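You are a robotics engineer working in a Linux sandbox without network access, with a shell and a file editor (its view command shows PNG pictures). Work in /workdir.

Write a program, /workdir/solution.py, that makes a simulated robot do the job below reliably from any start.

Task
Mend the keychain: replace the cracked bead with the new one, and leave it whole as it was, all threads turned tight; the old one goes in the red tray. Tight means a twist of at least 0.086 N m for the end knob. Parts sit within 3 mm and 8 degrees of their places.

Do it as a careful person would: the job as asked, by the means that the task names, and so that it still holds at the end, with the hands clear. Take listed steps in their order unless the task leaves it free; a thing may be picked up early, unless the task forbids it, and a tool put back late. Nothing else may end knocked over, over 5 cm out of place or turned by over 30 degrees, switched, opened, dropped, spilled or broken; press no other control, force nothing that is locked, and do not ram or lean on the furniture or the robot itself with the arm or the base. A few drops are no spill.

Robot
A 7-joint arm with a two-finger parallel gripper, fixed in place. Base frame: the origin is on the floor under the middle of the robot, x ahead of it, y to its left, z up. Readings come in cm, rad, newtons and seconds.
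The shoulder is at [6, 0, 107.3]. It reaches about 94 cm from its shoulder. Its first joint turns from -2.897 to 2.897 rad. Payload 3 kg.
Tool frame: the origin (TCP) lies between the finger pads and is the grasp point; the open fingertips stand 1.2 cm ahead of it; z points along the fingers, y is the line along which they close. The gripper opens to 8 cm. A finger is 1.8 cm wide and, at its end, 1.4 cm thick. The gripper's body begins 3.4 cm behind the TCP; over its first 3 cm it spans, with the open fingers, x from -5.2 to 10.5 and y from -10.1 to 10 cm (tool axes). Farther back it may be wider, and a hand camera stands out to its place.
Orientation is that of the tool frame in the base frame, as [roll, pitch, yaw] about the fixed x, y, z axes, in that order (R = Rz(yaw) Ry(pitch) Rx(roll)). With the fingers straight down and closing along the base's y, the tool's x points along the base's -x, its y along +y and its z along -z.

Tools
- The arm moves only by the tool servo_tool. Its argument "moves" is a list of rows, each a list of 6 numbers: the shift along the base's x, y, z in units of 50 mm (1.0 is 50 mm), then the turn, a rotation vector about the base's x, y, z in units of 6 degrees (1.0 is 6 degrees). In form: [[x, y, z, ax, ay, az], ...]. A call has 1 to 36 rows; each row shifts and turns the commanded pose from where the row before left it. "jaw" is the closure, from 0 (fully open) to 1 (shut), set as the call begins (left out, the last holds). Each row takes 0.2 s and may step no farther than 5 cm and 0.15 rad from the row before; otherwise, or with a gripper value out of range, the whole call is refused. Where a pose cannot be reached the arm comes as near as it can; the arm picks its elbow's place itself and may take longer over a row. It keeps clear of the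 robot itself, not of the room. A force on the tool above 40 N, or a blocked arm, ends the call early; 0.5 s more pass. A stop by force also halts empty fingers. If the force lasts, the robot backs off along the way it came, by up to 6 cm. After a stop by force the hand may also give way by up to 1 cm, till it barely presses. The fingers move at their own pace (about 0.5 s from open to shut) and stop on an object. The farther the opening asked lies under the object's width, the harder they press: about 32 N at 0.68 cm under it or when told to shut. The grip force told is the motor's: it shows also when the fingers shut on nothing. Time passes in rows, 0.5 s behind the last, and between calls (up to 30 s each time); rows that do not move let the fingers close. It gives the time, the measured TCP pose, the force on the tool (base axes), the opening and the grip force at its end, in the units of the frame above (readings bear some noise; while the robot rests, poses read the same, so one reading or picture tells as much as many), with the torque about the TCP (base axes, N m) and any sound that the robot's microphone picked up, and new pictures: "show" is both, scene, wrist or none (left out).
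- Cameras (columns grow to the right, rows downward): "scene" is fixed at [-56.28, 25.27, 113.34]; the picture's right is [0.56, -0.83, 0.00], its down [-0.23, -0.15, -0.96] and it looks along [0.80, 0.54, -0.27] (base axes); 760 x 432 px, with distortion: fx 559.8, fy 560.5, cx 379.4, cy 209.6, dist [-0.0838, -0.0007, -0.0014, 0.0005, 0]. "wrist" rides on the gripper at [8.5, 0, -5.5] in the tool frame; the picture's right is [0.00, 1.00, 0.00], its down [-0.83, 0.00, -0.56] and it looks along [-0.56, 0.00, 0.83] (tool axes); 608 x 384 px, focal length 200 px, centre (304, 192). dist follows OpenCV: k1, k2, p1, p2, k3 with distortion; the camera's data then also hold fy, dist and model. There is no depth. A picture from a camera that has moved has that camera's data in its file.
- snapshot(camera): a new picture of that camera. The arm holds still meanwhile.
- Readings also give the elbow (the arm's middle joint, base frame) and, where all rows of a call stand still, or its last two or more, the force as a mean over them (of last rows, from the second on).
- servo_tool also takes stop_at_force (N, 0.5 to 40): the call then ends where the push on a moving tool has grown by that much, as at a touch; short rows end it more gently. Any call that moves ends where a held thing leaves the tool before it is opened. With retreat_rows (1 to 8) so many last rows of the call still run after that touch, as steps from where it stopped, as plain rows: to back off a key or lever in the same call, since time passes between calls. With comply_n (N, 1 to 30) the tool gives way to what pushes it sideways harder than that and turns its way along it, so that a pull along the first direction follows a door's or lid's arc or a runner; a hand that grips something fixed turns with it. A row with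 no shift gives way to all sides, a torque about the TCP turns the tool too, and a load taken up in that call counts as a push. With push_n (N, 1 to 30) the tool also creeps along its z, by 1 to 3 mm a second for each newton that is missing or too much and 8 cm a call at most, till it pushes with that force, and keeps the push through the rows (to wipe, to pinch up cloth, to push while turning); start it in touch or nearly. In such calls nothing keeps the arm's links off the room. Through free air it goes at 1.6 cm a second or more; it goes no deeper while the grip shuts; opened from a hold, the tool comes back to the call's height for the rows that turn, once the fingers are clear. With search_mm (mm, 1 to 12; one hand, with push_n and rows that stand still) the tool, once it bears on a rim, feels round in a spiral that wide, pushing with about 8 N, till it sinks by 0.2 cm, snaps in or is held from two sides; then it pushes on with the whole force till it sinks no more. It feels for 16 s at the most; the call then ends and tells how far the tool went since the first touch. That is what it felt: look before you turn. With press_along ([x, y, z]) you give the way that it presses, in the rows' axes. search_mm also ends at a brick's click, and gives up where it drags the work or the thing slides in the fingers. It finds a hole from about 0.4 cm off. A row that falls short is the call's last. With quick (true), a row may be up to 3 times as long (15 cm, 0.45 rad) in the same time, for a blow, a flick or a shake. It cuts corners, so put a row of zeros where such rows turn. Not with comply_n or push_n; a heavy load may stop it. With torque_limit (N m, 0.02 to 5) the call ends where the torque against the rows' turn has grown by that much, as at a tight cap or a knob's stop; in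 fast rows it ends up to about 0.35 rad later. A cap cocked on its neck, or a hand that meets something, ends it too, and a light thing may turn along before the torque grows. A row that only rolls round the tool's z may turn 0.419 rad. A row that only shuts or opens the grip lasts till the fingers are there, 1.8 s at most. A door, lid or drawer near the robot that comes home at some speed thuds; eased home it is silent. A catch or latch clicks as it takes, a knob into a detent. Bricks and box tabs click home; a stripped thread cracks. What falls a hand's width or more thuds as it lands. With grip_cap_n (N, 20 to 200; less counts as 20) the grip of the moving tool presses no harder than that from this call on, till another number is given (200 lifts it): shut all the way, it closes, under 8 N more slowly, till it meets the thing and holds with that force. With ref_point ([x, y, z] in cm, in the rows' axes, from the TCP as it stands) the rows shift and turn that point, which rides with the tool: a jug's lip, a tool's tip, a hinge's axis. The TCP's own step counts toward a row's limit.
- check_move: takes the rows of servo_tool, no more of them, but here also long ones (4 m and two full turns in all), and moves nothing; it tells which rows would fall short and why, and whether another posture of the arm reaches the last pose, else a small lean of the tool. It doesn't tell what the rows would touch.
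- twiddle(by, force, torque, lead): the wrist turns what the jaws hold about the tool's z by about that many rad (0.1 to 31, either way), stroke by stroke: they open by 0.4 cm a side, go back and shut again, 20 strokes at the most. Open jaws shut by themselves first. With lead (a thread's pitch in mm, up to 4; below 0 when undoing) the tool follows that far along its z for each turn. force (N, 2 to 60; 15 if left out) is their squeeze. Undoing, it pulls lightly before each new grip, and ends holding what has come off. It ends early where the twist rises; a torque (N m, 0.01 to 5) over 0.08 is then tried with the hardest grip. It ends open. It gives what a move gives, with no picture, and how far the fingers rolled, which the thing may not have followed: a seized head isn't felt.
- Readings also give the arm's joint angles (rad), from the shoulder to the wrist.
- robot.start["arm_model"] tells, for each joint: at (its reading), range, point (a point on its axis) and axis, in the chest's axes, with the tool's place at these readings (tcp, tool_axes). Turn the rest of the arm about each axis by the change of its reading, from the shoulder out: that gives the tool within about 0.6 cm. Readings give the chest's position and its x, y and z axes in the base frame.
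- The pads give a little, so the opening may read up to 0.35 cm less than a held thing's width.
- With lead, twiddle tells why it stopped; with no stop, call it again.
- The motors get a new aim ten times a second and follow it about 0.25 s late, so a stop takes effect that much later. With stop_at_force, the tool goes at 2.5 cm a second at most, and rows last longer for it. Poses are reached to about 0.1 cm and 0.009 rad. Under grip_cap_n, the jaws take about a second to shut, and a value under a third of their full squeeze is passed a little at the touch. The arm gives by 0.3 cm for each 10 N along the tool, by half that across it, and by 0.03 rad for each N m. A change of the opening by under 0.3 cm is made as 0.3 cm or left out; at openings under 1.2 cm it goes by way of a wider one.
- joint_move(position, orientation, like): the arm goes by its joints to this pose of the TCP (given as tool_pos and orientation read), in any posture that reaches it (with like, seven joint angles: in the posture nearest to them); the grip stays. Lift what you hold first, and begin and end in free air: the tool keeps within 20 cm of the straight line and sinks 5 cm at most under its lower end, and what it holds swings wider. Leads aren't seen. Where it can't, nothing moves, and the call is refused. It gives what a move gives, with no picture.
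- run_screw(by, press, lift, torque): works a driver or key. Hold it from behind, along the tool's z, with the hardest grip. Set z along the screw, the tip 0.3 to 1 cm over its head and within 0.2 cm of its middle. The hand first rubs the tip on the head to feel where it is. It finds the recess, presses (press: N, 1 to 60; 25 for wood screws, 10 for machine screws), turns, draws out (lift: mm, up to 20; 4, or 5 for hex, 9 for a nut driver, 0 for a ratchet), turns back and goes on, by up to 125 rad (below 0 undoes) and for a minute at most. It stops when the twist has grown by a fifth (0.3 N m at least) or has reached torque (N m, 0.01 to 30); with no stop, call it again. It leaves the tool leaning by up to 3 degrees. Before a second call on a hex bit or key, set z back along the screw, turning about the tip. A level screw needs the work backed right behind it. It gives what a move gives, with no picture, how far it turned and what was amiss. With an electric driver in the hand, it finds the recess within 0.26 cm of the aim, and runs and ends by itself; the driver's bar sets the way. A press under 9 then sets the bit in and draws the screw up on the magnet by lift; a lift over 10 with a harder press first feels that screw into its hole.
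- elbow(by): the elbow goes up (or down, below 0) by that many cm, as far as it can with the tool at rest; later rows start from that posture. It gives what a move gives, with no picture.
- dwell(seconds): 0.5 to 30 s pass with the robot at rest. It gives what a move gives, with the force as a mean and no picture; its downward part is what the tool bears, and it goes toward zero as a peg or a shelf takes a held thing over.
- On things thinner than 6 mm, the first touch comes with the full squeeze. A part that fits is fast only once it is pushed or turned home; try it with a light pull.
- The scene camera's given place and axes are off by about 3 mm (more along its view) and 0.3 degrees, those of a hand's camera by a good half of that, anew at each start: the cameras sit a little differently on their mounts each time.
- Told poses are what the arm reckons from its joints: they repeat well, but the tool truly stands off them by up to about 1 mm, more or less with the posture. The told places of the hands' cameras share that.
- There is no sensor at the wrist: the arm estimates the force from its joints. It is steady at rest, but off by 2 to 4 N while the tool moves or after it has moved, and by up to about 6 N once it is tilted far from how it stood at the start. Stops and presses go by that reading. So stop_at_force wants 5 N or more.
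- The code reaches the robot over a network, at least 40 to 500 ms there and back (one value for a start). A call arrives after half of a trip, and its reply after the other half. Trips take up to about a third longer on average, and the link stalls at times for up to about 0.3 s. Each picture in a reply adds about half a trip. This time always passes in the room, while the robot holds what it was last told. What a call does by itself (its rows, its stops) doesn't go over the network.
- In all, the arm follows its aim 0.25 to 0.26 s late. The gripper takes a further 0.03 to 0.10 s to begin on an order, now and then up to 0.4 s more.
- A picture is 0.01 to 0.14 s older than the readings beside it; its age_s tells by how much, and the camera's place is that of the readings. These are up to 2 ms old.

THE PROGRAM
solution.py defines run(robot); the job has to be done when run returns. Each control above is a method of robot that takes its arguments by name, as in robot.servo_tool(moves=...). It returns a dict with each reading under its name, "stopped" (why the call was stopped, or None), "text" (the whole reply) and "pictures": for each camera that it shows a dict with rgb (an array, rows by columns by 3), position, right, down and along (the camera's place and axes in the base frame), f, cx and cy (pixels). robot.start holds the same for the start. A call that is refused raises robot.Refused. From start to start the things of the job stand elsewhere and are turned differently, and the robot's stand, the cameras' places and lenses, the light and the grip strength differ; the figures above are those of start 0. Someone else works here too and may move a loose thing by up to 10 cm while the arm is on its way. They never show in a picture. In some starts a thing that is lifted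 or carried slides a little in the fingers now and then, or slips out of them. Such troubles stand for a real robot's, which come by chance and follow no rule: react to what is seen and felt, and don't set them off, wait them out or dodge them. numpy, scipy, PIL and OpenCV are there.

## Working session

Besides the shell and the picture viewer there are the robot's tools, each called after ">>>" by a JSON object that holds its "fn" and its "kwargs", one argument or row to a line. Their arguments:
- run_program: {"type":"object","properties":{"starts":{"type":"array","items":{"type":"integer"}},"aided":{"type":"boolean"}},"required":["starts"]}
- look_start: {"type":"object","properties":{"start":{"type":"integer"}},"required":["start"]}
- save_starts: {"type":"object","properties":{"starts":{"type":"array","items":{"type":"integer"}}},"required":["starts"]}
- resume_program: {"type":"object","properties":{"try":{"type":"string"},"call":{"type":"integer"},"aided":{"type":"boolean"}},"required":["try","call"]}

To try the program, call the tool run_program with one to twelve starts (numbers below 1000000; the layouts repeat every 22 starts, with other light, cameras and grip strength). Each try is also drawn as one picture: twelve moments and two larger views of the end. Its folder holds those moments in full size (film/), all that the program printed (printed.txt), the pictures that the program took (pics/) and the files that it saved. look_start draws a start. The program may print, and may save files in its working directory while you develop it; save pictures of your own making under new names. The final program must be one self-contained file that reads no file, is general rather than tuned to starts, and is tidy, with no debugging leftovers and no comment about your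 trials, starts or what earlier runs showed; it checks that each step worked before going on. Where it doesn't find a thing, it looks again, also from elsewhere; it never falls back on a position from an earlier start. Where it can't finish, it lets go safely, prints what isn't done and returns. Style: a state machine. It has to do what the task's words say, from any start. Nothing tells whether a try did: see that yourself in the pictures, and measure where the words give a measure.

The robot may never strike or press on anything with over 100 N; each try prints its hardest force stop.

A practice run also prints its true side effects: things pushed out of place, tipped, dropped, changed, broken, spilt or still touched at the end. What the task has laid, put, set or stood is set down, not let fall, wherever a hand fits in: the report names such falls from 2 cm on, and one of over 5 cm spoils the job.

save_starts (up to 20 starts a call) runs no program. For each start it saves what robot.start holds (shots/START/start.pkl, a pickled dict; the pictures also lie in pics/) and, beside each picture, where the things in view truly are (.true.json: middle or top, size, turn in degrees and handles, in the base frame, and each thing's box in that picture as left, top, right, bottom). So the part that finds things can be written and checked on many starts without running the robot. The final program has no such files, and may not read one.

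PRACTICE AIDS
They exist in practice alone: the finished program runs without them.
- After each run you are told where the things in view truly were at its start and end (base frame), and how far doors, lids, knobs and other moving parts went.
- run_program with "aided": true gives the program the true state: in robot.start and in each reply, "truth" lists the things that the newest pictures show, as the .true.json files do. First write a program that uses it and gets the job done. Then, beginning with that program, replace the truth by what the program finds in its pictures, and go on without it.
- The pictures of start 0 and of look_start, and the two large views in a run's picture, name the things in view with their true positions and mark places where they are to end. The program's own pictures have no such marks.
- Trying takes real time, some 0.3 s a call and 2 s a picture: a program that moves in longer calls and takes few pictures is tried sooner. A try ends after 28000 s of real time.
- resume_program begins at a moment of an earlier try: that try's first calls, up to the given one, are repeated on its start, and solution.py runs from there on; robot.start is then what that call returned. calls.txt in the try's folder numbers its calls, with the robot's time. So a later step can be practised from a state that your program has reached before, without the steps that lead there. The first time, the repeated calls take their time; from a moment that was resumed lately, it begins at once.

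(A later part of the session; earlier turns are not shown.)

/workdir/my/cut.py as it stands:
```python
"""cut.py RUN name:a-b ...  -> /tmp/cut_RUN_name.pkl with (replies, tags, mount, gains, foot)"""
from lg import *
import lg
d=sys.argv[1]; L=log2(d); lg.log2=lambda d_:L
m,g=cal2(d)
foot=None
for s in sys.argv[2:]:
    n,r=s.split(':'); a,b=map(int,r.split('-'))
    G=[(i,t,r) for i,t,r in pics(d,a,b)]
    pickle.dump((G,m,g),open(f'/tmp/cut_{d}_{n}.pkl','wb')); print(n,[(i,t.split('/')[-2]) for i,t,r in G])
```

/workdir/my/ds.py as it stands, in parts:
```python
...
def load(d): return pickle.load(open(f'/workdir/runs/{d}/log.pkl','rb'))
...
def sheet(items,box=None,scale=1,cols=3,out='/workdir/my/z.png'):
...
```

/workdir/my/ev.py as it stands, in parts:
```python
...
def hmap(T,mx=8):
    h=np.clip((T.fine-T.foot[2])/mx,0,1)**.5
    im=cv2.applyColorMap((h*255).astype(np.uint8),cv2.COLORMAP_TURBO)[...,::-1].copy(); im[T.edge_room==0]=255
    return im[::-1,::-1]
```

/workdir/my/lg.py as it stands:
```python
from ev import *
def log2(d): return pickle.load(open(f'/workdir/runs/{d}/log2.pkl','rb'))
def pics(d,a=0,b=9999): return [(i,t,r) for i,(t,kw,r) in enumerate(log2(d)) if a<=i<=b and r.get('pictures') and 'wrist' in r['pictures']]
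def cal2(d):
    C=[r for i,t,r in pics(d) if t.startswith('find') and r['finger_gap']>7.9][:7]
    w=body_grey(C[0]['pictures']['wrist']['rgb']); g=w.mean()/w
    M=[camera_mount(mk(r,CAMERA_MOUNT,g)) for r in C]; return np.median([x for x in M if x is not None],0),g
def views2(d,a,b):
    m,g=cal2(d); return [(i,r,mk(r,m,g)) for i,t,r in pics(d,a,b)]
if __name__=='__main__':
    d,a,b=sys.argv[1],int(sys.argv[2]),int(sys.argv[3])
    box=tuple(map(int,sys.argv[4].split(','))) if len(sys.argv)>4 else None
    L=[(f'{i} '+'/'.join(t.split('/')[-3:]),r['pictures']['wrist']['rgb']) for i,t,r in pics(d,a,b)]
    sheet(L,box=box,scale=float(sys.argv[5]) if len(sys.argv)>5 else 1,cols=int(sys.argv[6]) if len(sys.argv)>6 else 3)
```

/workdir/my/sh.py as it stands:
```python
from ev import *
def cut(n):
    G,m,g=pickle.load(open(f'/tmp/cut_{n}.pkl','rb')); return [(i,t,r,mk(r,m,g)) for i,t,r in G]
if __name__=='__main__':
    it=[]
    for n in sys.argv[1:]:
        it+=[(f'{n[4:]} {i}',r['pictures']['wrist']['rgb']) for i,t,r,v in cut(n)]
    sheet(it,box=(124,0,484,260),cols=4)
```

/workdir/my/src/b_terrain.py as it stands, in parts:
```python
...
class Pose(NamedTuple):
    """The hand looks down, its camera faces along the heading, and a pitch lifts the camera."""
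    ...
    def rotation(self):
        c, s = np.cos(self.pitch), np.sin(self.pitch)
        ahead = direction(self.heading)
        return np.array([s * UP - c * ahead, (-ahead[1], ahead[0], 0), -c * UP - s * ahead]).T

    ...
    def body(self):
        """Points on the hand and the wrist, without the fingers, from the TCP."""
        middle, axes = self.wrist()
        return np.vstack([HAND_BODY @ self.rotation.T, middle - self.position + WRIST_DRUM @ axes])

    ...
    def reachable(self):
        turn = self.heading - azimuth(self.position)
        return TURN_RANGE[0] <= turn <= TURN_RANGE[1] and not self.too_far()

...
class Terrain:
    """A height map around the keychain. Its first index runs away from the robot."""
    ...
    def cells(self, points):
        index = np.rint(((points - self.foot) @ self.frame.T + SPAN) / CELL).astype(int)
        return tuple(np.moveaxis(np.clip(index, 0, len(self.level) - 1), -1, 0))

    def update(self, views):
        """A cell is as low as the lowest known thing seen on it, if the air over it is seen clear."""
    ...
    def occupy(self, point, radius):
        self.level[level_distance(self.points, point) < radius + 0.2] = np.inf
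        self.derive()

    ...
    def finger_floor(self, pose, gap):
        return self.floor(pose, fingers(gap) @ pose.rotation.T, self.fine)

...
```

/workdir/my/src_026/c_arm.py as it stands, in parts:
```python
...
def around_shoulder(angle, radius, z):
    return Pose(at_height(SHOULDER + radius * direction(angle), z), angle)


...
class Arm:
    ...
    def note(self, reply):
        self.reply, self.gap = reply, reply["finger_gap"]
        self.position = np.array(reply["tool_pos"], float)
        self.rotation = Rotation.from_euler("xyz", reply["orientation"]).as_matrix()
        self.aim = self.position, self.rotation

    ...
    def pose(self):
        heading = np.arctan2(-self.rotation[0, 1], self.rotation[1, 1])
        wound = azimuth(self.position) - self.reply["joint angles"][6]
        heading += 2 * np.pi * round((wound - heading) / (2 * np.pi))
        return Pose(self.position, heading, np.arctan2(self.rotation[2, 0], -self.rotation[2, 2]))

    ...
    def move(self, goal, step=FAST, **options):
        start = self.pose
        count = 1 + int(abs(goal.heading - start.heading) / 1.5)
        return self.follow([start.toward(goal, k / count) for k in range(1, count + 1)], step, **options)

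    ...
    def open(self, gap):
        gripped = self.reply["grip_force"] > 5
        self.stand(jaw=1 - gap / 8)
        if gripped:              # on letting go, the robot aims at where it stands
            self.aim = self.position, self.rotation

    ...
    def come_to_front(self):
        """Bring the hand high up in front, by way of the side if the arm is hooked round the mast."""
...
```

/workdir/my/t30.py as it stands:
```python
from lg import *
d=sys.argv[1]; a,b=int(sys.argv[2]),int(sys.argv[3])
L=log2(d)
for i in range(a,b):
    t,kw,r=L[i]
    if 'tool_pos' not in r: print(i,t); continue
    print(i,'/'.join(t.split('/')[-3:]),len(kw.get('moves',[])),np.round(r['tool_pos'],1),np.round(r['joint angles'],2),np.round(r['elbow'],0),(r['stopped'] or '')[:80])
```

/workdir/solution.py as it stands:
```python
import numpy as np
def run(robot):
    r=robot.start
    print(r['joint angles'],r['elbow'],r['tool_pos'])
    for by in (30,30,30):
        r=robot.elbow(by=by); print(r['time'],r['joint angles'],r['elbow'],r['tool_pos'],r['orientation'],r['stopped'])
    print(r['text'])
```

```bash
cd /workdir/my && python t30.py 028_start21 224 254 | cut -c1-190; python t30.py 028_start2 140 175 | cut -c1-170;  python - <<'E'
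import json,glob,numpy as np
for s in range(22):
    f=glob.glob(f'/workdir/shots/{s}/pics/*scene.true.json')+glob.glob(f'/workdir/shots/{s}/*.true.json')
    if not f: print(s,'none'); continue
    T=[]
    for x in f:
        j=json.load(open(x)); T+= j if isinstance(j,list) else j.get('things',j)
    g=lambda n:[t for t in T if t['name']==n]
    out=[]
    for n in ('keychain bar','scrap tray','bead peg board','leaflet'):
        if g(n):
            c=g(n)[0].get('centre') or g(n)[0].get('middle'); out.append('%s r%.0f a%.2f'%(n[:4],np.hypot(c[0]-6,c[1]),np.arctan2(c[1],c[0]-6)))
    print(s,out, g('keychain bar')[0].get('yaw') if g('keychain bar') else '')
E
```

```text
224 recover/open 1 [ 11.8  73.5 106. ] [ 1.66  0.66 -0.26  1.16  0.16  1.34 -0.07] [  6.  26. 127.] 
225 recover/rise/move 1 [ 11.8  73.5 106. ] [ 1.66  0.66 -0.26  1.16  0.16  1.34 -0.07] [  6.  26. 127.] 
226 park/locate/open 1 [ 11.8  73.5 106. ] [ 1.66  0.66 -0.26  1.16  0.16  1.34 -0.07] [  6.  26. 127.] 
227 locate/examine/travel 24 [17.9 71.4 78.7] [ 1.2   0.99  0.21  1.3   0.13  0.96 -1.97] [ 16.  29. 118.] 
228 locate/examine/look 1 [17.9 71.4 78.7] [ 1.2   0.99  0.21  1.31  0.13  0.96 -1.96] [ 16.  29. 118.] 
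229 locate/examine/travel 8 [18.  71.4 78.8] [ 1.28  0.88  0.1   1.53  0.34  0.64 -1.42] [ 14.  29. 121.] 
230 locate/examine/look 1 [18.  71.4 78.7] [ 1.28  0.88  0.1   1.53  0.33  0.64 -1.42] [ 14.  29. 121.] 
231 locate/examine/travel 12 [17.9 71.5 78.7] [ 1.57  0.93 -0.21  1.41  0.23  0.82 -0.52] [  8.  30. 120.] 
232 locate/examine/look 1 [17.9 71.4 78.7] [ 1.57  0.93 -0.21  1.41  0.23  0.82 -0.52] [  8.  30. 120.] 
233 locate/examine/travel 22 [24.  69.5 78.7] [ 1.74  1.   -0.56  1.42  0.61  0.89  1.3 ] [  5.  31. 118.] 
234 locate/examine/look 1 [24.  69.5 78.7] [ 1.74  1.   -0.56  1.42  0.61  0.89  1.3 ] [  5.  31. 118.] 
235 survey/views_from_above/move 11 [ 23.9  69.5 105.9] [ 1.8   0.68 -0.71  1.28  0.43  1.35  1.4 ] [  6.  25. 128.] 
236 survey/views_from_above/move 14 [ 10.7  60.6 106. ] [ 1.92  0.21 -0.45  1.86  0.1   1.1  -0.07] [  5.  14. 137.] 
237 survey/views_from_above/look 1 [ 10.7  60.6 105.9] [ 1.92  0.21 -0.45  1.86  0.1   1.1  -0.06] [  5.  14. 137.] 
238 survey/views_from_above/move 9 [ 27.7  72.3 106. ] [ 1.52  0.78 -0.44  0.99  0.3   1.43 -0.33] [ 11.  27. 124.] 
239 survey/views_from_above/look 1 [ 27.7  72.3 106. ] [ 1.53  0.78 -0.44  1.    0.3   1.42 -0.33] [ 11.  27. 124.] 
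240 survey/views_from_above/move 13 [ -4.1  74.7 106. ] [ 1.92  0.77 -0.38  1.    0.26  1.41  0.11] [ -1.  27. 125.] 
241 survey/views_from_above/look 1 [ -4.1  74.7 106. ] [ 1.92  0.77 -0.38  1.    0.26  1.41  0.11] [ -1.  27. 125.] 
242 survey/views_from_above/move 7 [ 11.7  73.5 106. ] [ 1.77  0.69 -0.43  1.15  0.27  1.36 -0.12] [  4.  26. 127.] 
243 survey/views_from_above/look 1 [ 11.8  73.5 105.9] [ 1.77  0.69 -0.43  1.15  0.27  1.36 -0.12] [  4.  26. 127.] 
244 survey/views_from_above/move 1 [ 11.9  73.4 106. ] [ 1.77  0.68 -0.43  1.16  0.27  1.36 -0.12] [  4.  26. 127.] 
245 survey/views_from_above/move 14 [ 42.8  58.  106. ] [ 1.47  0.51 -0.59  1.48  0.29  1.24 -0.65] [ 13.  21. 131.] 
246 survey/views_from_above/look 1 [ 42.7  58.  106. ] [ 1.47  0.51 -0.59  1.48  0.29  1.24 -0.65] [ 13.  21. 131.] 
247 survey/views_from_above/move 5 [ 39.3  68.7 105.9] [ 1.36  0.85 -0.48  0.89  0.35  1.47 -0.5 ] [ 16.  27. 123.] 
248 survey/views_from_above/look 1 [ 39.3  68.7 105.9] [ 1.36  0.84 -0.48  0.89  0.35  1.47 -0.5 ] [ 16.  27. 123.] 
249 survey/views_from_above/move 25 [-21.2  63.  106. ] [ 2.12  0.45 -0.18  1.48  0.08  1.22  0.44] [ -4.  19. 132.] 
250 survey/views_from_above/look 1 [-21.2  63.  105.9] [ 2.12  0.45 -0.18  1.49  0.08  1.21  0.44] [ -4.  19. 132.] 
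251 survey/views_from_above/move 5 [-21.   63.3 105.9] [ 2.11  0.45 -0.17  1.48  0.08  1.22  0.44] [ -4.  19. 132.] stopped in row 2: the arm was blocked (arm near the robot's body); the com
252 recover/open 1 [-21.1  63.3 106. ] [ 2.11  0.45 -0.17  1.48  0.08  1.22  0.44] [ -4.  19. 132.] 
253 recover/rise/move 1 [-21.3  63.2 106.1] [ 2.11  0.45 -0.17  1.47  0.08  1.22  0.44] [ -4.  19. 132.] 
140 recover/let_go/open 1 [ 5.2 64.1 91.3] [ 0.94  0.59  0.72  1.83 -0.48  0.9  -2.3 ] [ 15.  22. 130.] 
141 recover/open 1 [ 5.2 64.1 91.3] [ 0.94  0.59  0.72  1.83 -0.48  0.9  -2.3 ] [ 15.  22. 130.] 
142 recover/rise/move 1 [ 5.2 64.1 91.3] [ 0.94  0.59  0.72  1.83 -0.48  0.9  -2.3 ] [ 15.  22. 130.] 
143 park/locate/open 1 [ 5.2 64.1 91.3] [ 0.94  0.59  0.72  1.83 -0.48  0.9  -2.3 ] [ 15.  22. 130.] 
144 locate/examine/travel 8 [ 3.4 57.8 84.8] [ 0.89  0.57  0.73  2.09 -0.6   0.7  -2.42] [ 16.  21. 130.] 
145 locate/examine/look 1 [ 3.4 57.8 84.8] [ 0.89  0.57  0.73  2.09 -0.6   0.7  -2.42] [ 16.  21. 130.] 
146 locate/examine/travel 15 [ 9.3 66.9 78.6] [ 0.99  0.99  0.61  1.49 -0.33  1.02 -2.11] [ 19.  28. 119.] 
147 locate/examine/look 1 [ 9.3 66.9 78.6] [ 0.99  0.98  0.61  1.49 -0.33  1.02 -2.11] [ 18.  28. 119.] 
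148 locate/examine/travel 11 [ 9.6 61.8 78.6] [ 0.98  0.71  0.49  2.   -0.06  0.41 -1.27] [ 17.  24. 126.] 
149 locate/examine/look 1 [ 9.6 61.8 78.6] [ 0.98  0.72  0.49  2.   -0.06  0.41 -1.28] [ 17.  24. 126.] 
150 locate/examine/travel 13 [ 3.7 59.3 78.6] [ 1.97  0.61 -0.29  2.2   0.35  0.09  0.13] [ -1.  24. 129.] 
151 locate/examine/look 1 [ 3.7 59.3 78.6] [ 1.97  0.61 -0.29  2.2   0.35  0.09  0.13] [ -1.  24. 129.] 
152 survey/views_from_above/move 11 [  3.7  59.3 105.9] [ 2.24  0.03 -0.61  2.16 -0.13  0.68  0.44] [  5.   9. 139.] 
153 survey/views_from_above/move 4 [  3.   50.5 106. ] [ 2.33 -0.14 -0.68  2.23 -0.1   1.02  0.08] [  8.   5. 140.] 
154 survey/views_from_above/look 1 [  3.   50.5 106. ] [ 2.33 -0.14 -0.68  2.23 -0.1   1.03  0.08] [  8.   5. 139.] 
155 survey/views_from_above/move 9 [ 18.1  64.4 105.8] [ 2.01  0.44 -0.74  1.63  0.32  1.2  -0.44] [  3.  20. 133.] 
156 survey/views_from_above/look 1 [ 18.1  64.4 105.9] [ 2.01  0.44 -0.75  1.63  0.32  1.2  -0.44] [  3.  20. 133.] 
157 survey/views_from_above/move 13 [-13.7  62.5 106. ] [ 2.35  0.39 -0.56  1.64  0.22  1.18  0.11] [ -4.  16. 134.] 
158 survey/views_from_above/look 1 [-13.8  62.5 106. ] [ 2.35  0.39 -0.56  1.64  0.22  1.18  0.11] [ -4.  16. 134.] 
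159 survey/views_from_above/move 7 [  2.2  63.5 105.9] [ 2.19  0.33 -0.63  1.73  0.21  1.15 -0.14] [  0.  16. 135.] 
160 survey/views_from_above/look 1 [  2.2  63.5 105.9] [ 2.19  0.33 -0.63  1.73  0.21  1.15 -0.13] [  0.  16. 135.] 
161 survey/views_from_above/move 1 [  2.2  63.5 105.9] [ 2.19  0.33 -0.63  1.73  0.21  1.15 -0.13] [  0.  16. 135.] 
162 survey/views_from_above/move 14 [ 34.9  52.4 105.9] [ 1.85  0.24 -0.84  1.89  0.2   1.11 -0.7 ] [  8.  14. 137.] 
163 survey/views_from_above/look 1 [ 34.9  52.4 105.9] [ 1.85  0.24 -0.84  1.89  0.19  1.1  -0.7 ] [  8.  14. 137.] 
164 survey/views_from_above/move 7 [ 31.9  68.2 105.9] [ 1.64  0.71 -0.66  1.2   0.42  1.37 -0.62] [  9.  26. 127.] 
165 survey/views_from_above/look 1 [ 31.9  68.2 105.9] [ 1.64  0.71 -0.66  1.2   0.42  1.37 -0.62] [  9.  26. 127.] 
166 survey/views_from_above/move 26 [-28.9  48.5 106. ] [ 1.97  0.16  0.23  1.9  -0.04  1.09  0.59] [ -1.  11. 137.] 
167 survey/views_from_above/look 1 [-28.9  48.4 105.9] [ 1.97  0.16  0.24  1.9  -0.04  1.09  0.59] [ -1.  11. 137.] 
168 survey/views_from_above/move 7 [-27.8  64.6 106. ] [ 1.92  0.62  0.2   1.21 -0.12  1.32  0.48] [ -4.  23. 128.] 
169 survey/views_from_above/look 1 [-27.8  64.5 105.9] [ 1.92  0.62  0.2   1.22 -0.12  1.32  0.48] [ -4.  23. 128.] 
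170 survey/views_from_above/move 14 [  3.1  50.4 105.9] [ 1.52 -0.11  0.1   2.23  0.02  1.02 -0.02] [  5.   5. 140.] 
171 survey/views_from_above/look 1 [  3.1  50.4 105.9] [ 1.52 -0.11  0.1   2.23  0.01  1.02 -0.01] [  5.   5. 140.] 
172 survey/views_from_above/move 9 [ 18.2  64.4 106. ] [ 1.44  0.34 -0.06  1.64  0.02  1.17 -0.26] [  9.  18. 134.] 
173 survey/views_from_above/look 1 [ 18.2  64.3 105.9] [ 1.44  0.34 -0.06  1.64  0.02  1.16 -0.26] [  9.  18. 134.] 
174 survey/views_from_above/move 13 [-13.8  62.4 105.9] [ 1.78  0.34  0.12  1.65 -0.04  1.16  0.27] [  1.  18. 134.] 
0 ['keyc r72 a1.63', 'scra r72 a1.36'] 0.0
1 ['keyc r67 a1.63', 'bead r66 a1.97'] 0.0
2 ['keyc r67 a1.63', 'bead r67 a1.92'] 0.0
3 ['keyc r67 a1.48', 'bead r65 a1.78'] 0.0
4 [] 
5 ['keyc r67 a1.63', 'bead r67 a1.94'] 0.0
6 ['keyc r68 a0.89', 'scra r67 a0.61', 'bead r57 a1.09'] -45.0
7 [] 
8 [] 
9 ['keyc r72 a1.49', 'bead r64 a1.85'] 0.0
10 ['keyc r72 a1.42', 'scra r77 a1.17'] 0.0
11 ['keyc r62 a0.82', 'scra r54 a0.77'] -45.0
12 [] 
13 ['keyc r73 a0.88', 'bead r73 a1.17'] -45.0
14 ['keyc r72 a1.56', 'scra r73 a1.29'] 0.0
15 ['keyc r72 a1.63', 'scra r72 a1.36'] 0.0
16 ['keyc r67 a1.48', 'scra r70 a1.21', 'bead r56 a1.77'] 0.0
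17 [] 
18 ['keyc r58 a0.91', 'scra r57 a0.58', 'bead r62 a1.28'] -45.0
19 ['scra r67 a1.35'] 
20 [] 
21 [] 
```

View /workdir/runs/028_start2/film.png

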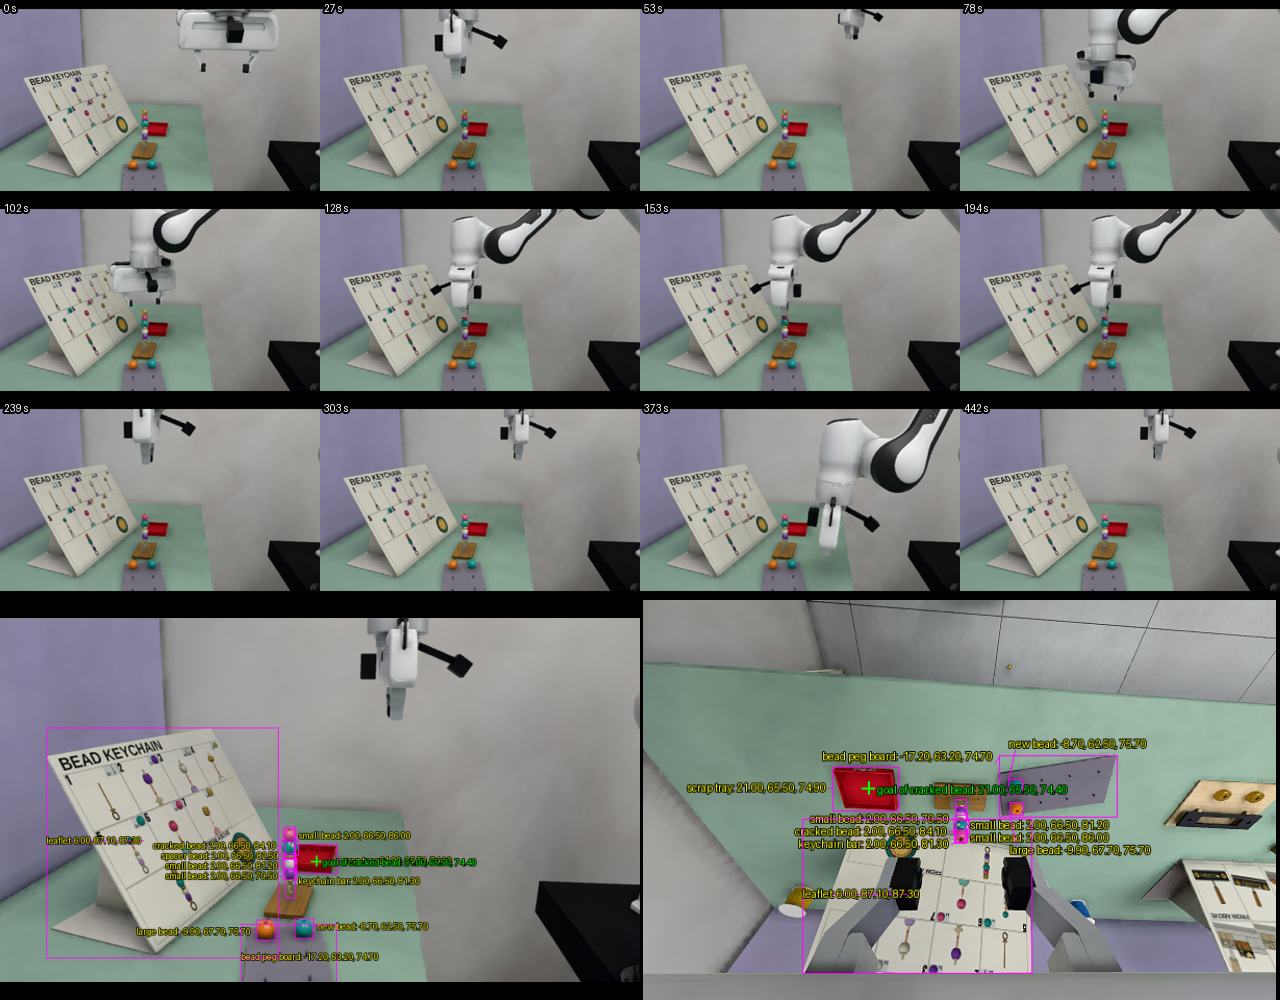

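```bash
cd /workdir/my && cat src/[a-c]_*.py > ../solution.py && cat >> ../solution.py <<'E'
def run(robot):
    arm=Arm(robot); arm.come_to_front()
    for r,z in ((48,106),(56,106),(66,106),(74,106),(56,92),(66,92),(56,85),(66,85),(74,85)):
        arm.move(around_shoulder(1.2,50,108)); arm.move(around_shoulder(1.2,r,108)); arm.move(around_shoulder(1.0,r,max(z,106)))
        arm.note(robot.elbow(by=20))
        P=[around_shoulder(1.0,r,z)]+[around_shoulder(a,r,z) for a in np.arange(1.05,2.6,0.05)]
        pos,h=arm.position,arm.pose.heading; rows=[]
        for p in P:
            rows.append(row(p.position-pos,(p.heading-h)*UP)); pos,h=p.position,p.heading
        t=robot.check_move(moves=rows)
        print(r,z,str(t)[:230].replace('\n',' | '))
E
```

```text
(no output)
```

>>> {"fn": "run_program", "kwargs": {
  "starts": [18],
  "aided": true
}}

```text
start 18: the program ran to its end; ended at 68 s after 48 calls; force stops 0; side effects: none; picture: runs/031_start18/film.png
truly, at the start (base frame, cm): small bead middle [41.4, 45.6, 79.5], turned -45.0 degrees; small bead middle [41.4, 45.6, 81.2], turned -45.0 degrees; spacer bead middle [41.4, 45.6, 82.5], turned -45.0 degrees; new bead middle [25.7, 50.8, 75.7], turned -58.0 degrees; small bead middle [41.4, 45.6, 86.0], turned -45.0 degrees; end knob middle [41.4, 45.6, 87.8], turned -45.0 degrees; cracked bead middle [41.4, 45.6, 84.1], turned -45.0 degrees; red tray top [54.1, 31.5, 74.4], turned -45.0 degrees; keychain bar middle [41.4, 45.6, 81.3], turned -45.0 degrees; large bead middle [30.3, 53.7, 75.7], turned -58.0 degrees; bead peg board middle [23.7, 59.1, 74.7], turned -58.0 degrees; scrap tray middle [54.1, 31.5, 74.9], turned -45.0 degrees
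truly, at the end (base frame, cm): small bead middle [41.4, 45.6, 79.5], turned -45.0 degrees; small bead middle [41.4, 45.6, 81.2], turned -45.0 degrees; spacer bead middle [41.4, 45.6, 82.5], turned -45.0 degrees; new bead middle [25.7, 50.8, 75.7], turned -58.0 degrees; small bead middle [41.4, 45.6, 86.0], turned -45.0 degrees; end knob middle [41.4, 45.6, 87.8], turned -45.0 degrees; cracked bead middle [41.4, 45.6, 84.1], turned -45.0 degrees; red tray top [54.1, 31.5, 74.4], turned -45.0 degrees; leaflet middle [55.6, 61.6, 87.3], turned -34.0 degrees; keychain bar middle [41.4, 45.6, 81.3], turned -45.0 degrees; large bead middle [30.3, 53.7, 75.7], turned -58.0 degrees; bead peg board middle [23.7, 59.1, 74.7], turned -58.0 degrees; scrap tray middle [54.1, 31.5, 74.9], turned -45.0 degrees
48 106 {'stopped': None, 'text': "would fall short: row 24, 25, 26, 27, 28, 29, 30, 31, 32 (row 24: the arm would meet the robot's body; short by 2.2 cm and 0.052 rad; another posture of the arm reaches the last pose)", 'would fall short
56 106 {'stopped': None, 'text': 'every row is in reach', 'every row is in reach': '', 'truth': [{'name': 'small bead', 'centre': [41.4, 45.6, 79.5], 'size': [2.0, 1.9, 1.7], 'yaw': -45.0, 'tilt': 0, 'foot_top_z': [78.7, 80.4]}, {'name':
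66 106 {'stopped': None, 'text': 'every row is in reach', 'every row is in reach': '', 'truth': [{'name': 'small bead', 'centre': [41.4, 45.6, 79.5], 'size': [2.0, 1.9, 1.7], 'yaw': -45.0, 'tilt': 0, 'foot_top_z': [78.7, 80.4]}, {'name':
74 106 {'stopped': None, 'text': 'every row is in reach', 'every row is in reach': '', 'truth': [{'name': 'small bead', 'centre': [41.4, 45.6, 79.5], 'size': [2.0, 1.9, 1.7], 'yaw': -45.0, 'tilt': 0, 'foot_top_z': [78.7, 80.4]}, {'name':
56 92 {'stopped': None, 'text': 'every row is in reach', 'every row is in reach': '', 'truth': [{'name': 'small bead', 'centre': [41.4, 45.6, 79.5], 'size': [2.0, 1.9, 1.7], 'yaw': -45.0, 'tilt': 0, 'foot_top_z': [78.7, 80.4]}, {'name':
66 92 {'stopped': None, 'text': 'every row is in reach', 'every row is in reach': '', 'truth': [{'name': 'small bead', 'centre': [41.4, 45.6, 79.5], 'size': [2.0, 1.9, 1.7], 'yaw': -45.0, 'tilt': 0, 'foot_top_z': [78.7, 80.4]}, {'name':
56 85 {'stopped': None, 'text': 'every row is in reach', 'every row is in reach': '', 'truth': [{'name': 'small bead', 'centre': [41.4, 45.6, 79.5], 'size': [2.0, 1.9, 1.7], 'yaw': -45.0, 'tilt': 0, 'foot_top_z': [78.7, 80.4]}, {'name':
66 85 {'stopped': None, 'text': 'every row is in reach', 'every row is in reach': '', 'truth': [{'name': 'small bead', 'centre': [41.4, 45.6, 79.5], 'size': [2.0, 1.9, 1.7], 'yaw': -45.0, 'tilt': 0, 'foot_top_z': [78.7, 80.4]}, {'name':
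74 85 {'stopped': None, 'text': 'every row is in reach', 'every row is in reach': '', 'truth': [{'name': 'small bead', 'centre': [41.4, 45.6, 79.5], 'size': [2.0, 1.9, 1.7], 'yaw': -45.0, 'tilt': 0, 'foot_top_z': [78.7, 80.4]}, {'name':
```

```bash
cd /workdir/my && python - <<'E'
import json,glob,numpy as np
seen={}
for d in sorted(glob.glob('/workdir/shots/*'),key=lambda p:int(p.split('/')[-1])):
    s=int(d.split('/')[-1]); T=[]
    for x in glob.glob(d+'/pics/*.true.json'):
        j=json.load(open(x)); T+= j if isinstance(j,list) else j.get('things',j)
    for t in T: seen.setdefault(s%22,{})[t['name']]=t
import re,os
for f in glob.glob('/workdir/runs/*/log*.pkl')[:0]: pass
for s in sorted(seen):
    g=seen[s]
    print(s,{k:(g[k]['centre'],g[k]['size'],g[k]['yaw']) for k in ('keychain bar','leaflet') if k in g})
E
cat ev.py ds.py | head -80; cat t25.py
```

```text
0 {'keychain bar': ([2.0, 71.5, 81.3], [2.3, 1.8, 12.3], 0.0)}
1 {'keychain bar': ([2.0, 66.5, 81.3], [2.3, 1.8, 12.3], 0.0)}
2 {'keychain bar': ([2.0, 66.5, 81.3], [2.3, 1.8, 12.3], 0.0)}
3 {'keychain bar': ([12.0, 66.5, 81.3], [2.3, 1.8, 12.3], 0.0)}
4 {}
5 {'keychain bar': ([2.0, 66.5, 81.3], [2.3, 1.8, 12.3], 0.0)}
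6 {'keychain bar': ([48.4, 52.7, 81.3], [2.3, 1.8, 12.3], -45.0)}
7 {}
8 {}
9 {'keychain bar': ([12.0, 71.5, 81.3], [2.3, 1.8, 12.3], 0.0)}
10 {'keychain bar': ([17.0, 71.5, 81.3], [2.3, 1.8, 12.3], 0.0)}
11 {'keychain bar': ([48.4, 45.6, 81.3], [2.3, 1.8, 12.3], -45.0)}
12 {'keychain bar': ([7.0, 66.5, 81.3], [2.3, 1.8, 12.3], 0.0)}
13 {'keychain bar': ([52.0, 56.2, 81.3], [2.3, 1.8, 12.3], -45.0)}
14 {'keychain bar': ([7.0, 71.5, 81.3], [2.3, 1.8, 12.3], 0.0)}
15 {'keychain bar': ([2.0, 71.5, 81.3], [2.3, 1.8, 12.3], 0.0)}
16 {'keychain bar': ([12.0, 66.5, 81.3], [2.3, 1.8, 12.3], 0.0)}
17 {}
18 {'keychain bar': ([41.4, 45.6, 81.3], [2.3, 1.8, 12.3], -45.0)}
19 {}
20 {}
21 {}
import sys,glob; sys.path[:0]=['/workdir/my']
from ds import *
for f in sorted(glob.glob('/workdir/my/src/[a-d]_*.py')): exec(compile(open(f).read(),f,'exec'))
np.set_printoptions(precision=2,suppress=True,linewidth=190)
def mk(r,mount,gains): return View(r['pictures']['wrist'],np.array(r['tool_pos']),Rotation.from_euler('xyz',r['orientation']).as_matrix(),mount,gains)
def views(d,sel):
    S=shots(d); C=[r for t,r in S if t in('home','far','over')]
    w=np.median([body_grey(r['pictures']['wrist']['rgb']) for r in C],0); g=w.mean()/w
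    M=[camera_mount(mk(r,CAMERA_MOUNT,g)) for r in C]; m=np.median([x for x in M if x is not None],0)
    return [(t,r,mk(r,m,g)) for t,r in S if sel(t)]
P={'end knob':Part('knob','gold',KNOB,13.8),'pink':Part('pink','pink',SMALL_BEAD,12.05),'new bead':Part('new','teal',LARGE_BEAD,10.1),'cracked bead':Part('old','teal',LARGE_BEAD,10.1),'purple':Part('purple','purple',SMALL_BEAD,5.55)}
def hmap(T,mx=8):
    h=np.clip((T.fine-T.foot[2])/mx,0,1)**.5
    im=cv2.applyColorMap((h*255).astype(np.uint8),cv2.COLORMAP_TURBO)[...,::-1].copy(); im[T.edge_room==0]=255
    return im[::-1,::-1]
import pickle,sys,numpy as np
from PIL import Image,ImageDraw
def load(d): return pickle.load(open(f'/workdir/runs/{d}/log.pkl','rb'))
def shots(d,cam='wrist'): return [(t,r) for t,r in load(d) if r.get('pictures') and cam in r['pictures']]
def sheet(items,box=None,scale=1,cols=3,out='/workdir/my/z.png'):
    ims=[]
    for t,a in items:
        im=Image.fromarray(np.ascontiguousarray(a))
        if box: im=im.crop(box)
        if scale!=1: im=im.resize((int(im.width*scale),int(im.height*scale)),Image.BICUBIC)
        ImageDraw.Draw(im).text((2,2),str(t),fill=(255,255,0),stroke_width=1,stroke_fill=(0,0,0)); ims.append(im)
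    w=max(i.width for i in ims);h=max(i.height for i in ims)
    W=Image.new('RGB',(w*min(cols,len(ims)),h*((len(ims)+cols-1)//cols)))
    for i,im in enumerate(ims): W.paste(im,((i%cols)*w,(i//cols)*h))
    W.save(out)
import glob
RUNS=sorted(d.split('/')[-1] for d in glob.glob('/workdir/runs/022_*'))+['014_start%d'%i for i in (2,3,6,11,13,17,21,22)]+['013_start1']
def proj(p,X):
    q=(np.array(X,float)-p['position'])@np.array([p['right'],p['down'],p['along']]).T
    return np.array([p['cx'],p['cy']])+p['f']*q[...,:2]/q[...,2:], q[...,2]
def tr(r,n):
    L=[t for t in r.get('truth',[]) if t['name']==('small bead' if n in('pink','white','purple') else n)]
    if n in('pink','white','purple'):
        bar=[t for t in r['truth'] if t['name']=='keychain bar']
        def kind(t):
            z=t['centre'][2]; on=(not bar) or np.hypot(*(np.array(t['centre'])-bar[0]['centre'])[:2])<1
            return 'purple' if on and 79.3<z<80.2 else 'white' if on and 81<z<81.9 else 'pink'
        L=[t for t in L if kind(t)==n]
    return L[0] if L else None
from sh import *
it=[]
for n,foot in (('026_start29_sv1',[2,71.5,74]),('026_start15_k4',[2,71.6,73.95])):
    V=[v for i,t,r,v in cut(n) if 'views_from_above' in t]
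    T=Terrain(np.array(foot,float),V[-1]); T.update(V); it.append((n,hmap(T)))
    it.append(('',cv2.resize((V[-1].rgb.clip(0,1)*255).astype(np.uint8),(318,201))))
sheet(it,scale=2.4,cols=2)
```

```bash
cd /workdir/my && cat > t32.py <<'E'
from lg import *
import os
G={}
for f in sorted(glob.glob('/workdir/runs/*/log*.pkl')):
    d=f.split('/')[-2]; s=int(d.split('start')[1])%22
    if s in G and 'leaflet' in G[s] and len(G[s])>=5: continue
    if os.path.getsize(f)>400e6: continue
    try: L=pickle.load(open(f,'rb'))
    except Exception: continue
    for e in L:
        r=e[-1]
        for t in (r.get('truth') or []) if isinstance(r,dict) else []:
            if t['name'] in('leaflet','keychain bar','scrap tray','bead peg board','new bead'): G.setdefault(s,{}).setdefault(t['name'],t)
    del L
pickle.dump(G,open('layouts.pkl','wb'))
for s in sorted(G):
    g=G[s]
    if 'keychain bar' not in g: continue
    b=g['keychain bar']; y=np.radians(b['yaw']); F=np.array([[-np.sin(y),np.cos(y)],[-np.cos(y),-np.sin(y)]])
    print(s,b['centre'][:2],' '.join('%s %s y%d'%(n[:5],(F@(np.array(g[n]['centre'][:2])-b['centre'][:2])).round(0),g[n]['yaw']-b['yaw']) for n in('leaflet','scrap tray','bead peg board','new bead') if n in g), g.get('leaflet',{}).get('size'))
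print(G[2]['leaflet'],G[2]['scrap tray'],G[2]['bead peg board'])
E
timeout 550 python t32.py
```

```text
0 [2.0, 71.5] leafl [24.  6.] y15 scrap [ -1. -19.] y0 bead  [-9. 20.] y23 new b [-8. 11.] y23 [42.0, 19.3, 26.5]
1 [2.0, 66.5] leafl [24. -7.] y-7 scrap [ -1. -19.] y0 bead  [-5. 22.] y33 new b [-3. 14.] y33 [42.0, 19.3, 26.5]
2 [2.0, 66.5] leafl [21. -4.] y-11 scrap [ -1. -19.] y0 bead  [-3. 19.] y13 new b [-4. 11.] y13 [42.0, 19.3, 26.5]
3 [12.0, 66.5] leafl [ 25. -12.] y21 scrap [ -1. -19.] y0 bead  [-3. 20.] y16 new b [-3. 11.] y16 [42.0, 19.3, 26.5]
5 [2.0, 66.5] scrap [ -1. -19.] y0 new b [-7. 13.] y-4 None
6 [48.4, 52.7] leafl [24.  4.] y5 scrap [ -1. -19.] y0 bead  [-13.  10.] y2 new b [-15.   2.] y2 [42.0, 19.3, 26.5]
7 [2.0, 71.5] leafl [ 21. -12.] y-12 scrap [ -1. -19.] y0 bead  [ 8. 24.] y3 new b [ 6. 15.] y3 [42.0, 19.3, 26.5]
8 [12.0, 76.5] leafl [25.  6.] y18 scrap [ -1. -19.] y0 bead  [-8. 25.] y18 new b [-8. 16.] y18 [42.0, 19.3, 26.5]
10 [17.0, 71.5] leafl [ 25. -10.] y-12 scrap [ -1. -19.] y0 bead  [-1. 21.] y-29 new b [-8. 15.] y-29 [42.0, 19.3, 26.5]
11 [48.4, 45.6] leafl [26.  1.] y-4 scrap [-8. -3.] y4 bead  [ 1. 24.] y23 new b [ 2. 15.] y23 [42.0, 19.3, 26.5]
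12 [7.0, 66.5] leafl [27.  6.] y16 scrap [ -1. -19.] y0 bead  [-1. 24.] y-27 new b [-7. 18.] y-27 [42.0, 19.3, 26.5]
13 [52.0, 56.2] leafl [ 22. -13.] y13 scrap [ -1. -19.] y0 bead  [-4. 20.] y-28 new b [-11.  14.] y-28 [42.0, 19.3, 26.5]
14 [7.0, 71.5] leafl [20. -7.] y2 scrap [ -1. -19.] y0 bead  [-10.  21.] y4 new b [-12.  13.] y4 [42.0, 19.3, 26.5]
15 [2.0, 71.5] leafl [19. 10.] y7 scrap [ -1. -19.] y0 bead  [-4. 25.] y-3 new b [-7. 18.] y-3 [42.0, 19.3, 26.5]
17 [17.0, 76.5] leafl [22.  9.] y19 scrap [ -1. -19.] y0 bead  [-9. 18.] y-3 new b [-12.  10.] y-3 [42.0, 19.3, 26.5]
18 [41.4, 45.6] leafl [21.  1.] y11 scrap [ -1. -19.] y0 bead  [-3. 22.] y-13 new b [-7. 15.] y-13 [42.0, 19.3, 26.5]
19 [2.0, 66.5] leafl [25.  3.] y-2 scrap [ -1. -19.] y0 bead  [-2. 19.] y-20 new b [-7. 12.] y-20 [42.0, 19.3, 26.5]
20 [2.0, 76.5] bead  [-9. 24.] y-21 new b [-14.  18.] y-21 None
21 [12.0, 76.5] leafl [26.  4.] y18 scrap [ -1. -19.] y0 bead  [-7. 23.] y27 new b [-5. 14.] y27 [42.0, 19.3, 26.5]
{'name': 'leaflet', 'centre': [6.0, 87.1, 87.3], 'size': [42.0, 19.3, 26.5], 'yaw': -11.0, 'tilt': 0, 'foot_top_z': [74.0, 100.5]} {'name': 'scrap tray', 'centre': [21.0, 65.5, 74.9], 'size': [11.0, 9.0, 1.8], 'yaw': 0.0, 'tilt': 0, 'foot_top_z': [74.0, 75.8]} {'name': 'bead peg board', 'centre': [-17.2, 63.2, 74.7], 'size': [22.0, 11.0, 1.4], 'yaw': 13.0, 'tilt': 0, 'foot_top_z': [74.0, 75.4]}
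```

```bash
cd /workdir/my && awk -F'[][ ]' '$2>=360 && $2<=520' ../runs/028_start1/notes.txt | cut -c1-190; python t30.py 028_start1 395 415 | cut -c1-75; ls /tmp/cut_028*
```

```text
[364 708] seen_on_bar pink bead no
[373 725] survey (False,)
[381 746] examine pink bead at [ 6.15 79.79 74.92] -> [ 6.33 79.66 74.93] tilt 90 | err [-0.07 -0.04  0.03] tilt 90 yaw 147.0
[381 746] >> Trying to thread the pink bead: there is no room for the hand at the pink bead
[391 763] seen_on_bar pink bead no
[391 763] seen_on_bar pink bead no
[391 763] seen_on_bar new bead [-0.03  0.   10.14] err [-0.07  0.01 -0.04] tilt 180 yaw 136.0
[391 763] bar_tip [ 0.01  0.02 13.5 ]
[400 783] examine pink bead at [ 6.33 79.66 74.93] -> [ 6.33 79.64 74.93] tilt 90 | err [-0.07 -0.06  0.03] tilt 90 yaw 147.0
[400 783] >> Trying to thread the pink bead: there is no room for the hand at the pink bead
[410 801] seen_on_bar pink bead no
[410 801] seen_on_bar pink bead no
[410 801] seen_on_bar new bead [-0.05  0.01 10.14] err [-0.09  0.03 -0.04] tilt 180 yaw 136.0
[410 801] bar_tip [-0.    0.02 13.49]
[419 820] examine pink bead at [ 6.33 79.64 74.93] -> [ 6.32 79.65 74.92] tilt 90 | err [-0.08 -0.05  0.02] tilt 90 yaw 147.0
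[419 820] >> Trying to thread the pink bead: there is no room for the hand at the pink bead
[429 838] seen_on_bar pink bead no
[429 838] seen_on_bar pink bead no
[429 838] seen_on_bar new bead [-0.04 -0.   10.13] err [-0.09  0.01 -0.05] tilt 180 yaw 136.0
[429 838] bar_tip [ 0.01  0.01 13.49]
[438 858] examine pink bead at [ 6.32 79.65 74.92] -> [ 6.32 79.65 74.94] tilt 90 | err [-0.08 -0.05  0.04] tilt 90 yaw 147.0
[438 858] best_grasp [ 1.49 -2.01  0.35] turn 2.52 pitch 0.72 gap 8.0 room 0.2
[443 869] >> Trying to thread the pink bead: the fingers met something beside the pink bead
[453 889] seen_on_bar pink bead no
[453 889] seen_on_bar pink bead no
[453 889] seen_on_bar new bead [-0.   -0.07 10.15] err [-0.05  0.04 -0.03] tilt 180 yaw 133.0
[453 889] bar_tip [ 0.04 -0.07 13.49]
[462 909] examine pink bead at [ 6.32 79.65 74.94] -> [ 6.35 79.63 74.92] tilt 90 | err [-0.05 -0.07  0.02] tilt 90 yaw 147.0
[462 909] >> Trying to thread the pink bead: there is no room for the hand at the pink bead
[472 927] seen_on_bar pink bead no
[472 927] seen_on_bar pink bead no
[472 927] seen_on_bar new bead [-0.02 -0.09 10.13] err [-0.07  0.02 -0.04] tilt 180 yaw 133.0
[472 927] bar_tip [ 0.02 -0.09 13.5 ]
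[481 946] examine pink bead at [ 6.35 79.63 74.92] -> [ 6.32 79.65 74.95] tilt 90 | err [-0.08 -0.05  0.05] tilt 90 yaw 147.0
[481 946] best_grasp [ 1.49 -2.01  0.35] turn 2.52 pitch 0.72 gap 8.0 room 0.2
[486 958] >> Trying to thread the pink bead: the fingers met something beside the pink bead
[496 977] seen_on_bar pink bead no
[496 977] seen_on_bar pink bead no
[496 977] seen_on_bar new bead [-0.02 -0.05 10.13] err [-0.07 -0.03 -0.05] tilt 180 yaw 133.0
[496 977] bar_tip [ 0.02 -0.03 13.49]
[505 997] examine pink bead at [ 6.32 79.65 74.95] -> [ 6.32 79.64 74.95] tilt 90 | err [-0.08 -0.06  0.05] tilt 90 yaw 147.0
[505 997] best_grasp [ 1.49 -2.01  0.35] turn 2.52 pitch 0.72 gap 8.0 room 0.2
[510 1008] >> Trying to thread the pink bead: the fingers met something beside the pink bead
[520 1029] seen_on_bar pink bead no
[520 1029] seen_on_bar pink bead no
[520 1029] seen_on_bar new bead [-0.03 -0.08 10.16] err [-0.08  0.03 -0.02] tilt 180 yaw 133.0
[520 1029] bar_tip [ 0.01 -0.08 13.5 ]
395 locate/examine/travel 16 [ 6.3 79.6 81.3] [ 1.22  1.07  0.48  1.28 -0.6
396 locate/examine/look 1 [ 6.3 79.6 81.2] [ 1.22  1.07  0.48  1.28 -0.63  
397 locate/examine/travel 11 [10.8 77.3 88. ] [ 0.91  1.11  0.86  1.23 -0.5
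398 locate/examine/look 1 [10.8 77.3 88. ] [ 0.91  1.11  0.86  1.23 -0.56  
399 locate/examine/travel 17 [ 2.4 74.5 78.5] [ 1.08  1.23  0.86  1.21 -0.9
400 locate/examine/look 1 [ 2.4 74.5 78.6] [ 1.08  1.23  0.86  1.21 -0.93  
401 recover/open 1 [ 2.4 74.5 78.6] [ 1.08  1.23  0.86  1.21 -0.93  1.09 -2
402 recover/rise/move 1 [ 2.3 74.5 79.4] [ 1.08  1.22  0.86  1.22 -0.93  1.
403 thread_pink/thread/open 1 [ 2.3 74.5 79.4] [ 1.08  1.22  0.86  1.22 -0.
404 thread/look_at_bar/travel 15 [ 1.9 66.5 92.3] [ 0.9   0.73  0.88  1.7  
405 thread/look_at_bar/move 1 [ 1.9 66.5 91.3] [ 0.91  0.74  0.87  1.7  -0.
406 thread/look_at_bar/look 1 [ 1.9 66.5 91.3] [ 0.91  0.74  0.87  1.7  -0.
407 thread/look_at_bar/move 9 [ 1.9 66.5 91.3] [ 1.06  0.65  0.66  1.72 -0.
408 thread/look_at_bar/look 1 [ 1.9 66.5 91.3] [ 1.06  0.65  0.66  1.72 -0.
409 thread/look_at_bar/move 9 [ 1.8 66.6 91.3] [ 1.23  0.59  0.47  1.73 -0.
410 thread/look_at_bar/look 1 [ 1.9 66.6 91.3] [ 1.23  0.59  0.47  1.73 -0.
411 fetch_upright/locate/open 1 [ 1.9 66.6 91.3] [ 1.23  0.59  0.47  1.73 -
412 locate/examine/travel 10 [ 1.4 78.5 88. ] [ 1.56  1.02  0.23  1.   -0.5
413 locate/examine/look 1 [ 1.4 78.5 88. ] [ 1.56  1.02  0.23  1.   -0.54  
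414 locate/examine/travel 16 [ 6.3 79.6 81.3] [ 1.18  1.09  0.54  1.27 -0.7
/tmp/cut_028_start1_c.pkl
/tmp/cut_028_start1_g.pkl
```

```bash
cd /workdir/my && python cut.py 028_start1 card:365-381 && cat > t33.py <<'E'
from sh import *
C=cut('028_start1_card'); foot=np.array([1.9,66.5,73.92])
V=[v for i,t,r,v in C if 'views_from_above' in t]; E=[v for i,t,r,v in C if 'examine' in t]
T=Terrain(foot,V[-1]); T.update(V); a=hmap(T,16); T.update(E); c=np.array([6.33,79.66,74.93]); T.occupy(c,1.015); b=hmap(T,16)
i,j=T.cells(c); print(i,j); np.set_printoptions(precision=1,linewidth=200)
print((T.fine-foot[2])[i+10:i-5:-1,j+9:j-10:-1])
# true card plane
cc=np.array([9.0,90.5]); y=np.radians(-7); n=np.array([-np.sin(y),np.cos(y)])
print('bead ahead of card box front',(c[:2]-cc)@n+9.65)
for h in (-0.3,-0.12,0,0.15):
  for p in (-0.48,-0.4,-0.32,-0.24,-0.16,0):
    pose=Pose(c,np.pi/2+h,p); g=pose.at(c+pose.rotation@(0,0,-0.4)); B=g.body(); need=T.padded[T.cells(g.position+B)]-B[:,2]+0.2-g.position[2]; k=need.argmax()
    print(h,p,'need %.1f'%need[k],(B[k]@g.rotation).round(1),'finger %.1f'%(T.finger_floor(g,3.4)-g.position[2]),'reach',g.reachable())
sheet([('',a[50:150,50:150]),('',b[50:150,50:150])],scale=5,cols=2)
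E
python t33.py; python - <<'E'
import pickle; G=pickle.load(open('/workdir/my/layouts.pkl','rb')); print(G[1]['leaflet'])
E
```

```text
card [(367, 'views_from_above'), (369, 'views_from_above'), (371, 'views_from_above'), (373, 'views_from_above'), (375, 'examine'), (377, 'examine'), (379, 'examine'), (381, 'examine')]
126 90
[[ 6.  6.  6.  6.  7.  7.  7.  7.  7.  9.  9.  9.  9.  9.  9.  9.  9.  9. 10.]
 [ 5.  5.  5.  5.  6.  6.  6.  6.  6.  8.  8.  8.  8.  8.  8.  8.  8.  8.  9.]
 [ 4.  4.  4.  4.  5.  5.  5.  5.  5.  7.  7.  7.  7.  7.  7.  7.  7.  7.  8.]
 [ 3.  3.  3.  3.  4.  4.  4.  4.  4.  6.  6.  6.  6.  6.  6.  6.  6.  6.  7.]
 [ 3.  3.  3.  3.  3.  3.  3.  3.  3.  5.  5.  5.  5.  5.  5.  5.  5.  5.  6.]
 [ 3.  3.  3.  3.  3.  3.  3.  3.  3.  4.  4.  4.  4.  4.  4.  4.  4.  4.  5.]
 [ 0.  0.  0.  0.  3.  3.  3.  3.  3.  3.  3.  3.  3.  3.  3.  3.  3.  3.  4.]
 [ 0.  0.  0.  0.  0.  0.  0.  0.  0.  3.  3.  3.  3.  3.  3.  3.  3.  3.  3.]
 [ 0.  0.  0.  0.  0.  0.  0.  0.  0.  3.  3.  3.  3.  3.  3.  3.  3.  3.  3.]
 [ 0.  0.  0.  0.  0.  0.  0.  0.  3.  3.  3.  3.  3.  0.  0.  0.  0.  0.  3.]
 [ 0.  0.  0.  0.  0.  0.  0.  0.  3.  3.  3.  3.  0.  0.  0.  0.  0.  0.  0.]
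 [ 0.  0.  0.  0.  0.  0.  0.  0.  3.  3.  3.  3.  0.  0.  0.  0.  0.  0.  0.]
 [ 0.  0.  0.  0.  0.  0.  0.  0.  3.  3.  3.  3.  0.  0.  0.  0.  0.  0.  0.]
 [ 0.  0.  0.  0.  0.  0.  0.  0.  0.  0.  0.  0.  0.  0.  0.  0.  0.  0.  0.]
 [ 0.  0.  0.  0.  0.  0.  0.  0.  0.  0.  0.  0.  0.  0.  0.  0.  0.  0.  0.]]
bead ahead of card box front -1.4345914306836764
-0.3 -0.48 need 0.2 [ 9.5 -1.6 -4.8] finger 2.3 reach True
-0.3 -0.4 need -0.3 [-5.2  0.6 -4.4] finger 2.4 reach True
-0.3 -0.32 need 1.0 [-5.2  0.6 -4.4] finger 2.5 reach True
-0.3 -0.24 need 2.3 [-5.2  1.7 -4.4] finger 2.6 reach True
-0.3 -0.16 need 3.6 [-5.2  1.7 -4.4] finger 2.6 reach True
-0.3 0 need 6.4 [-5.2  1.7 -4.4] finger 2.8 reach False
-0.12 -0.48 need 0.2 [ 9.5 -1.6 -4.8] finger 0.1 reach True
-0.12 -0.4 need -0.3 [-5.2  0.6 -4.4] finger 0.1 reach True
-0.12 -0.32 need 1.0 [-5.2  0.6 -4.4] finger 0.0 reach True
-0.12 -0.24 need 2.3 [-5.2  0.6 -4.4] finger -0.0 reach True
-0.12 -0.16 need 3.6 [-5.2  0.6 -4.4] finger -0.1 reach True
-0.12 0 need 5.4 [-5.2 -0.6 -4.4] finger -0.2 reach False
0 -0.48 need 0.2 [ 9.5 -1.6 -4.8] finger 2.3 reach True
0 -0.4 need -0.3 [-5.2  0.6 -4.4] finger 2.4 reach True
0 -0.32 need 1.0 [-5.2  0.6 -4.4] finger 2.5 reach True
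0 -0.24 need 2.3 [-5.2  0.6 -4.4] finger 2.6 reach True
0 -0.16 need 3.6 [-5.2  0.6 -4.4] finger 2.6 reach True
0 0 need 5.4 [-5.2 -1.7 -4.4] finger -0.2 reach False
0.15 -0.48 need 0.8 [ -2.2 -10.1  -3.4] finger 2.3 reach True
0.15 -0.4 need 0.8 [ -2.2 -10.1  -3.4] finger 2.4 reach True
0.15 -0.32 need 1.0 [-5.2 -1.7 -4.4] finger 2.5 reach True
0.15 -0.24 need 2.3 [-5.2 -1.7 -4.4] finger 2.6 reach True
0.15 -0.16 need 3.6 [-5.2 -1.7 -4.4] finger 2.6 reach True
0.15 0 need 5.4 [-5.2 -1.7 -4.4] finger 2.8 reach False
{'name': 'leaflet', 'centre': [9.2, 90.6, 87.3], 'size': [42.0, 19.3, 26.5], 'yaw': -7.0, 'tilt': 0, 'foot_top_z': [74.0, 100.5]}
```

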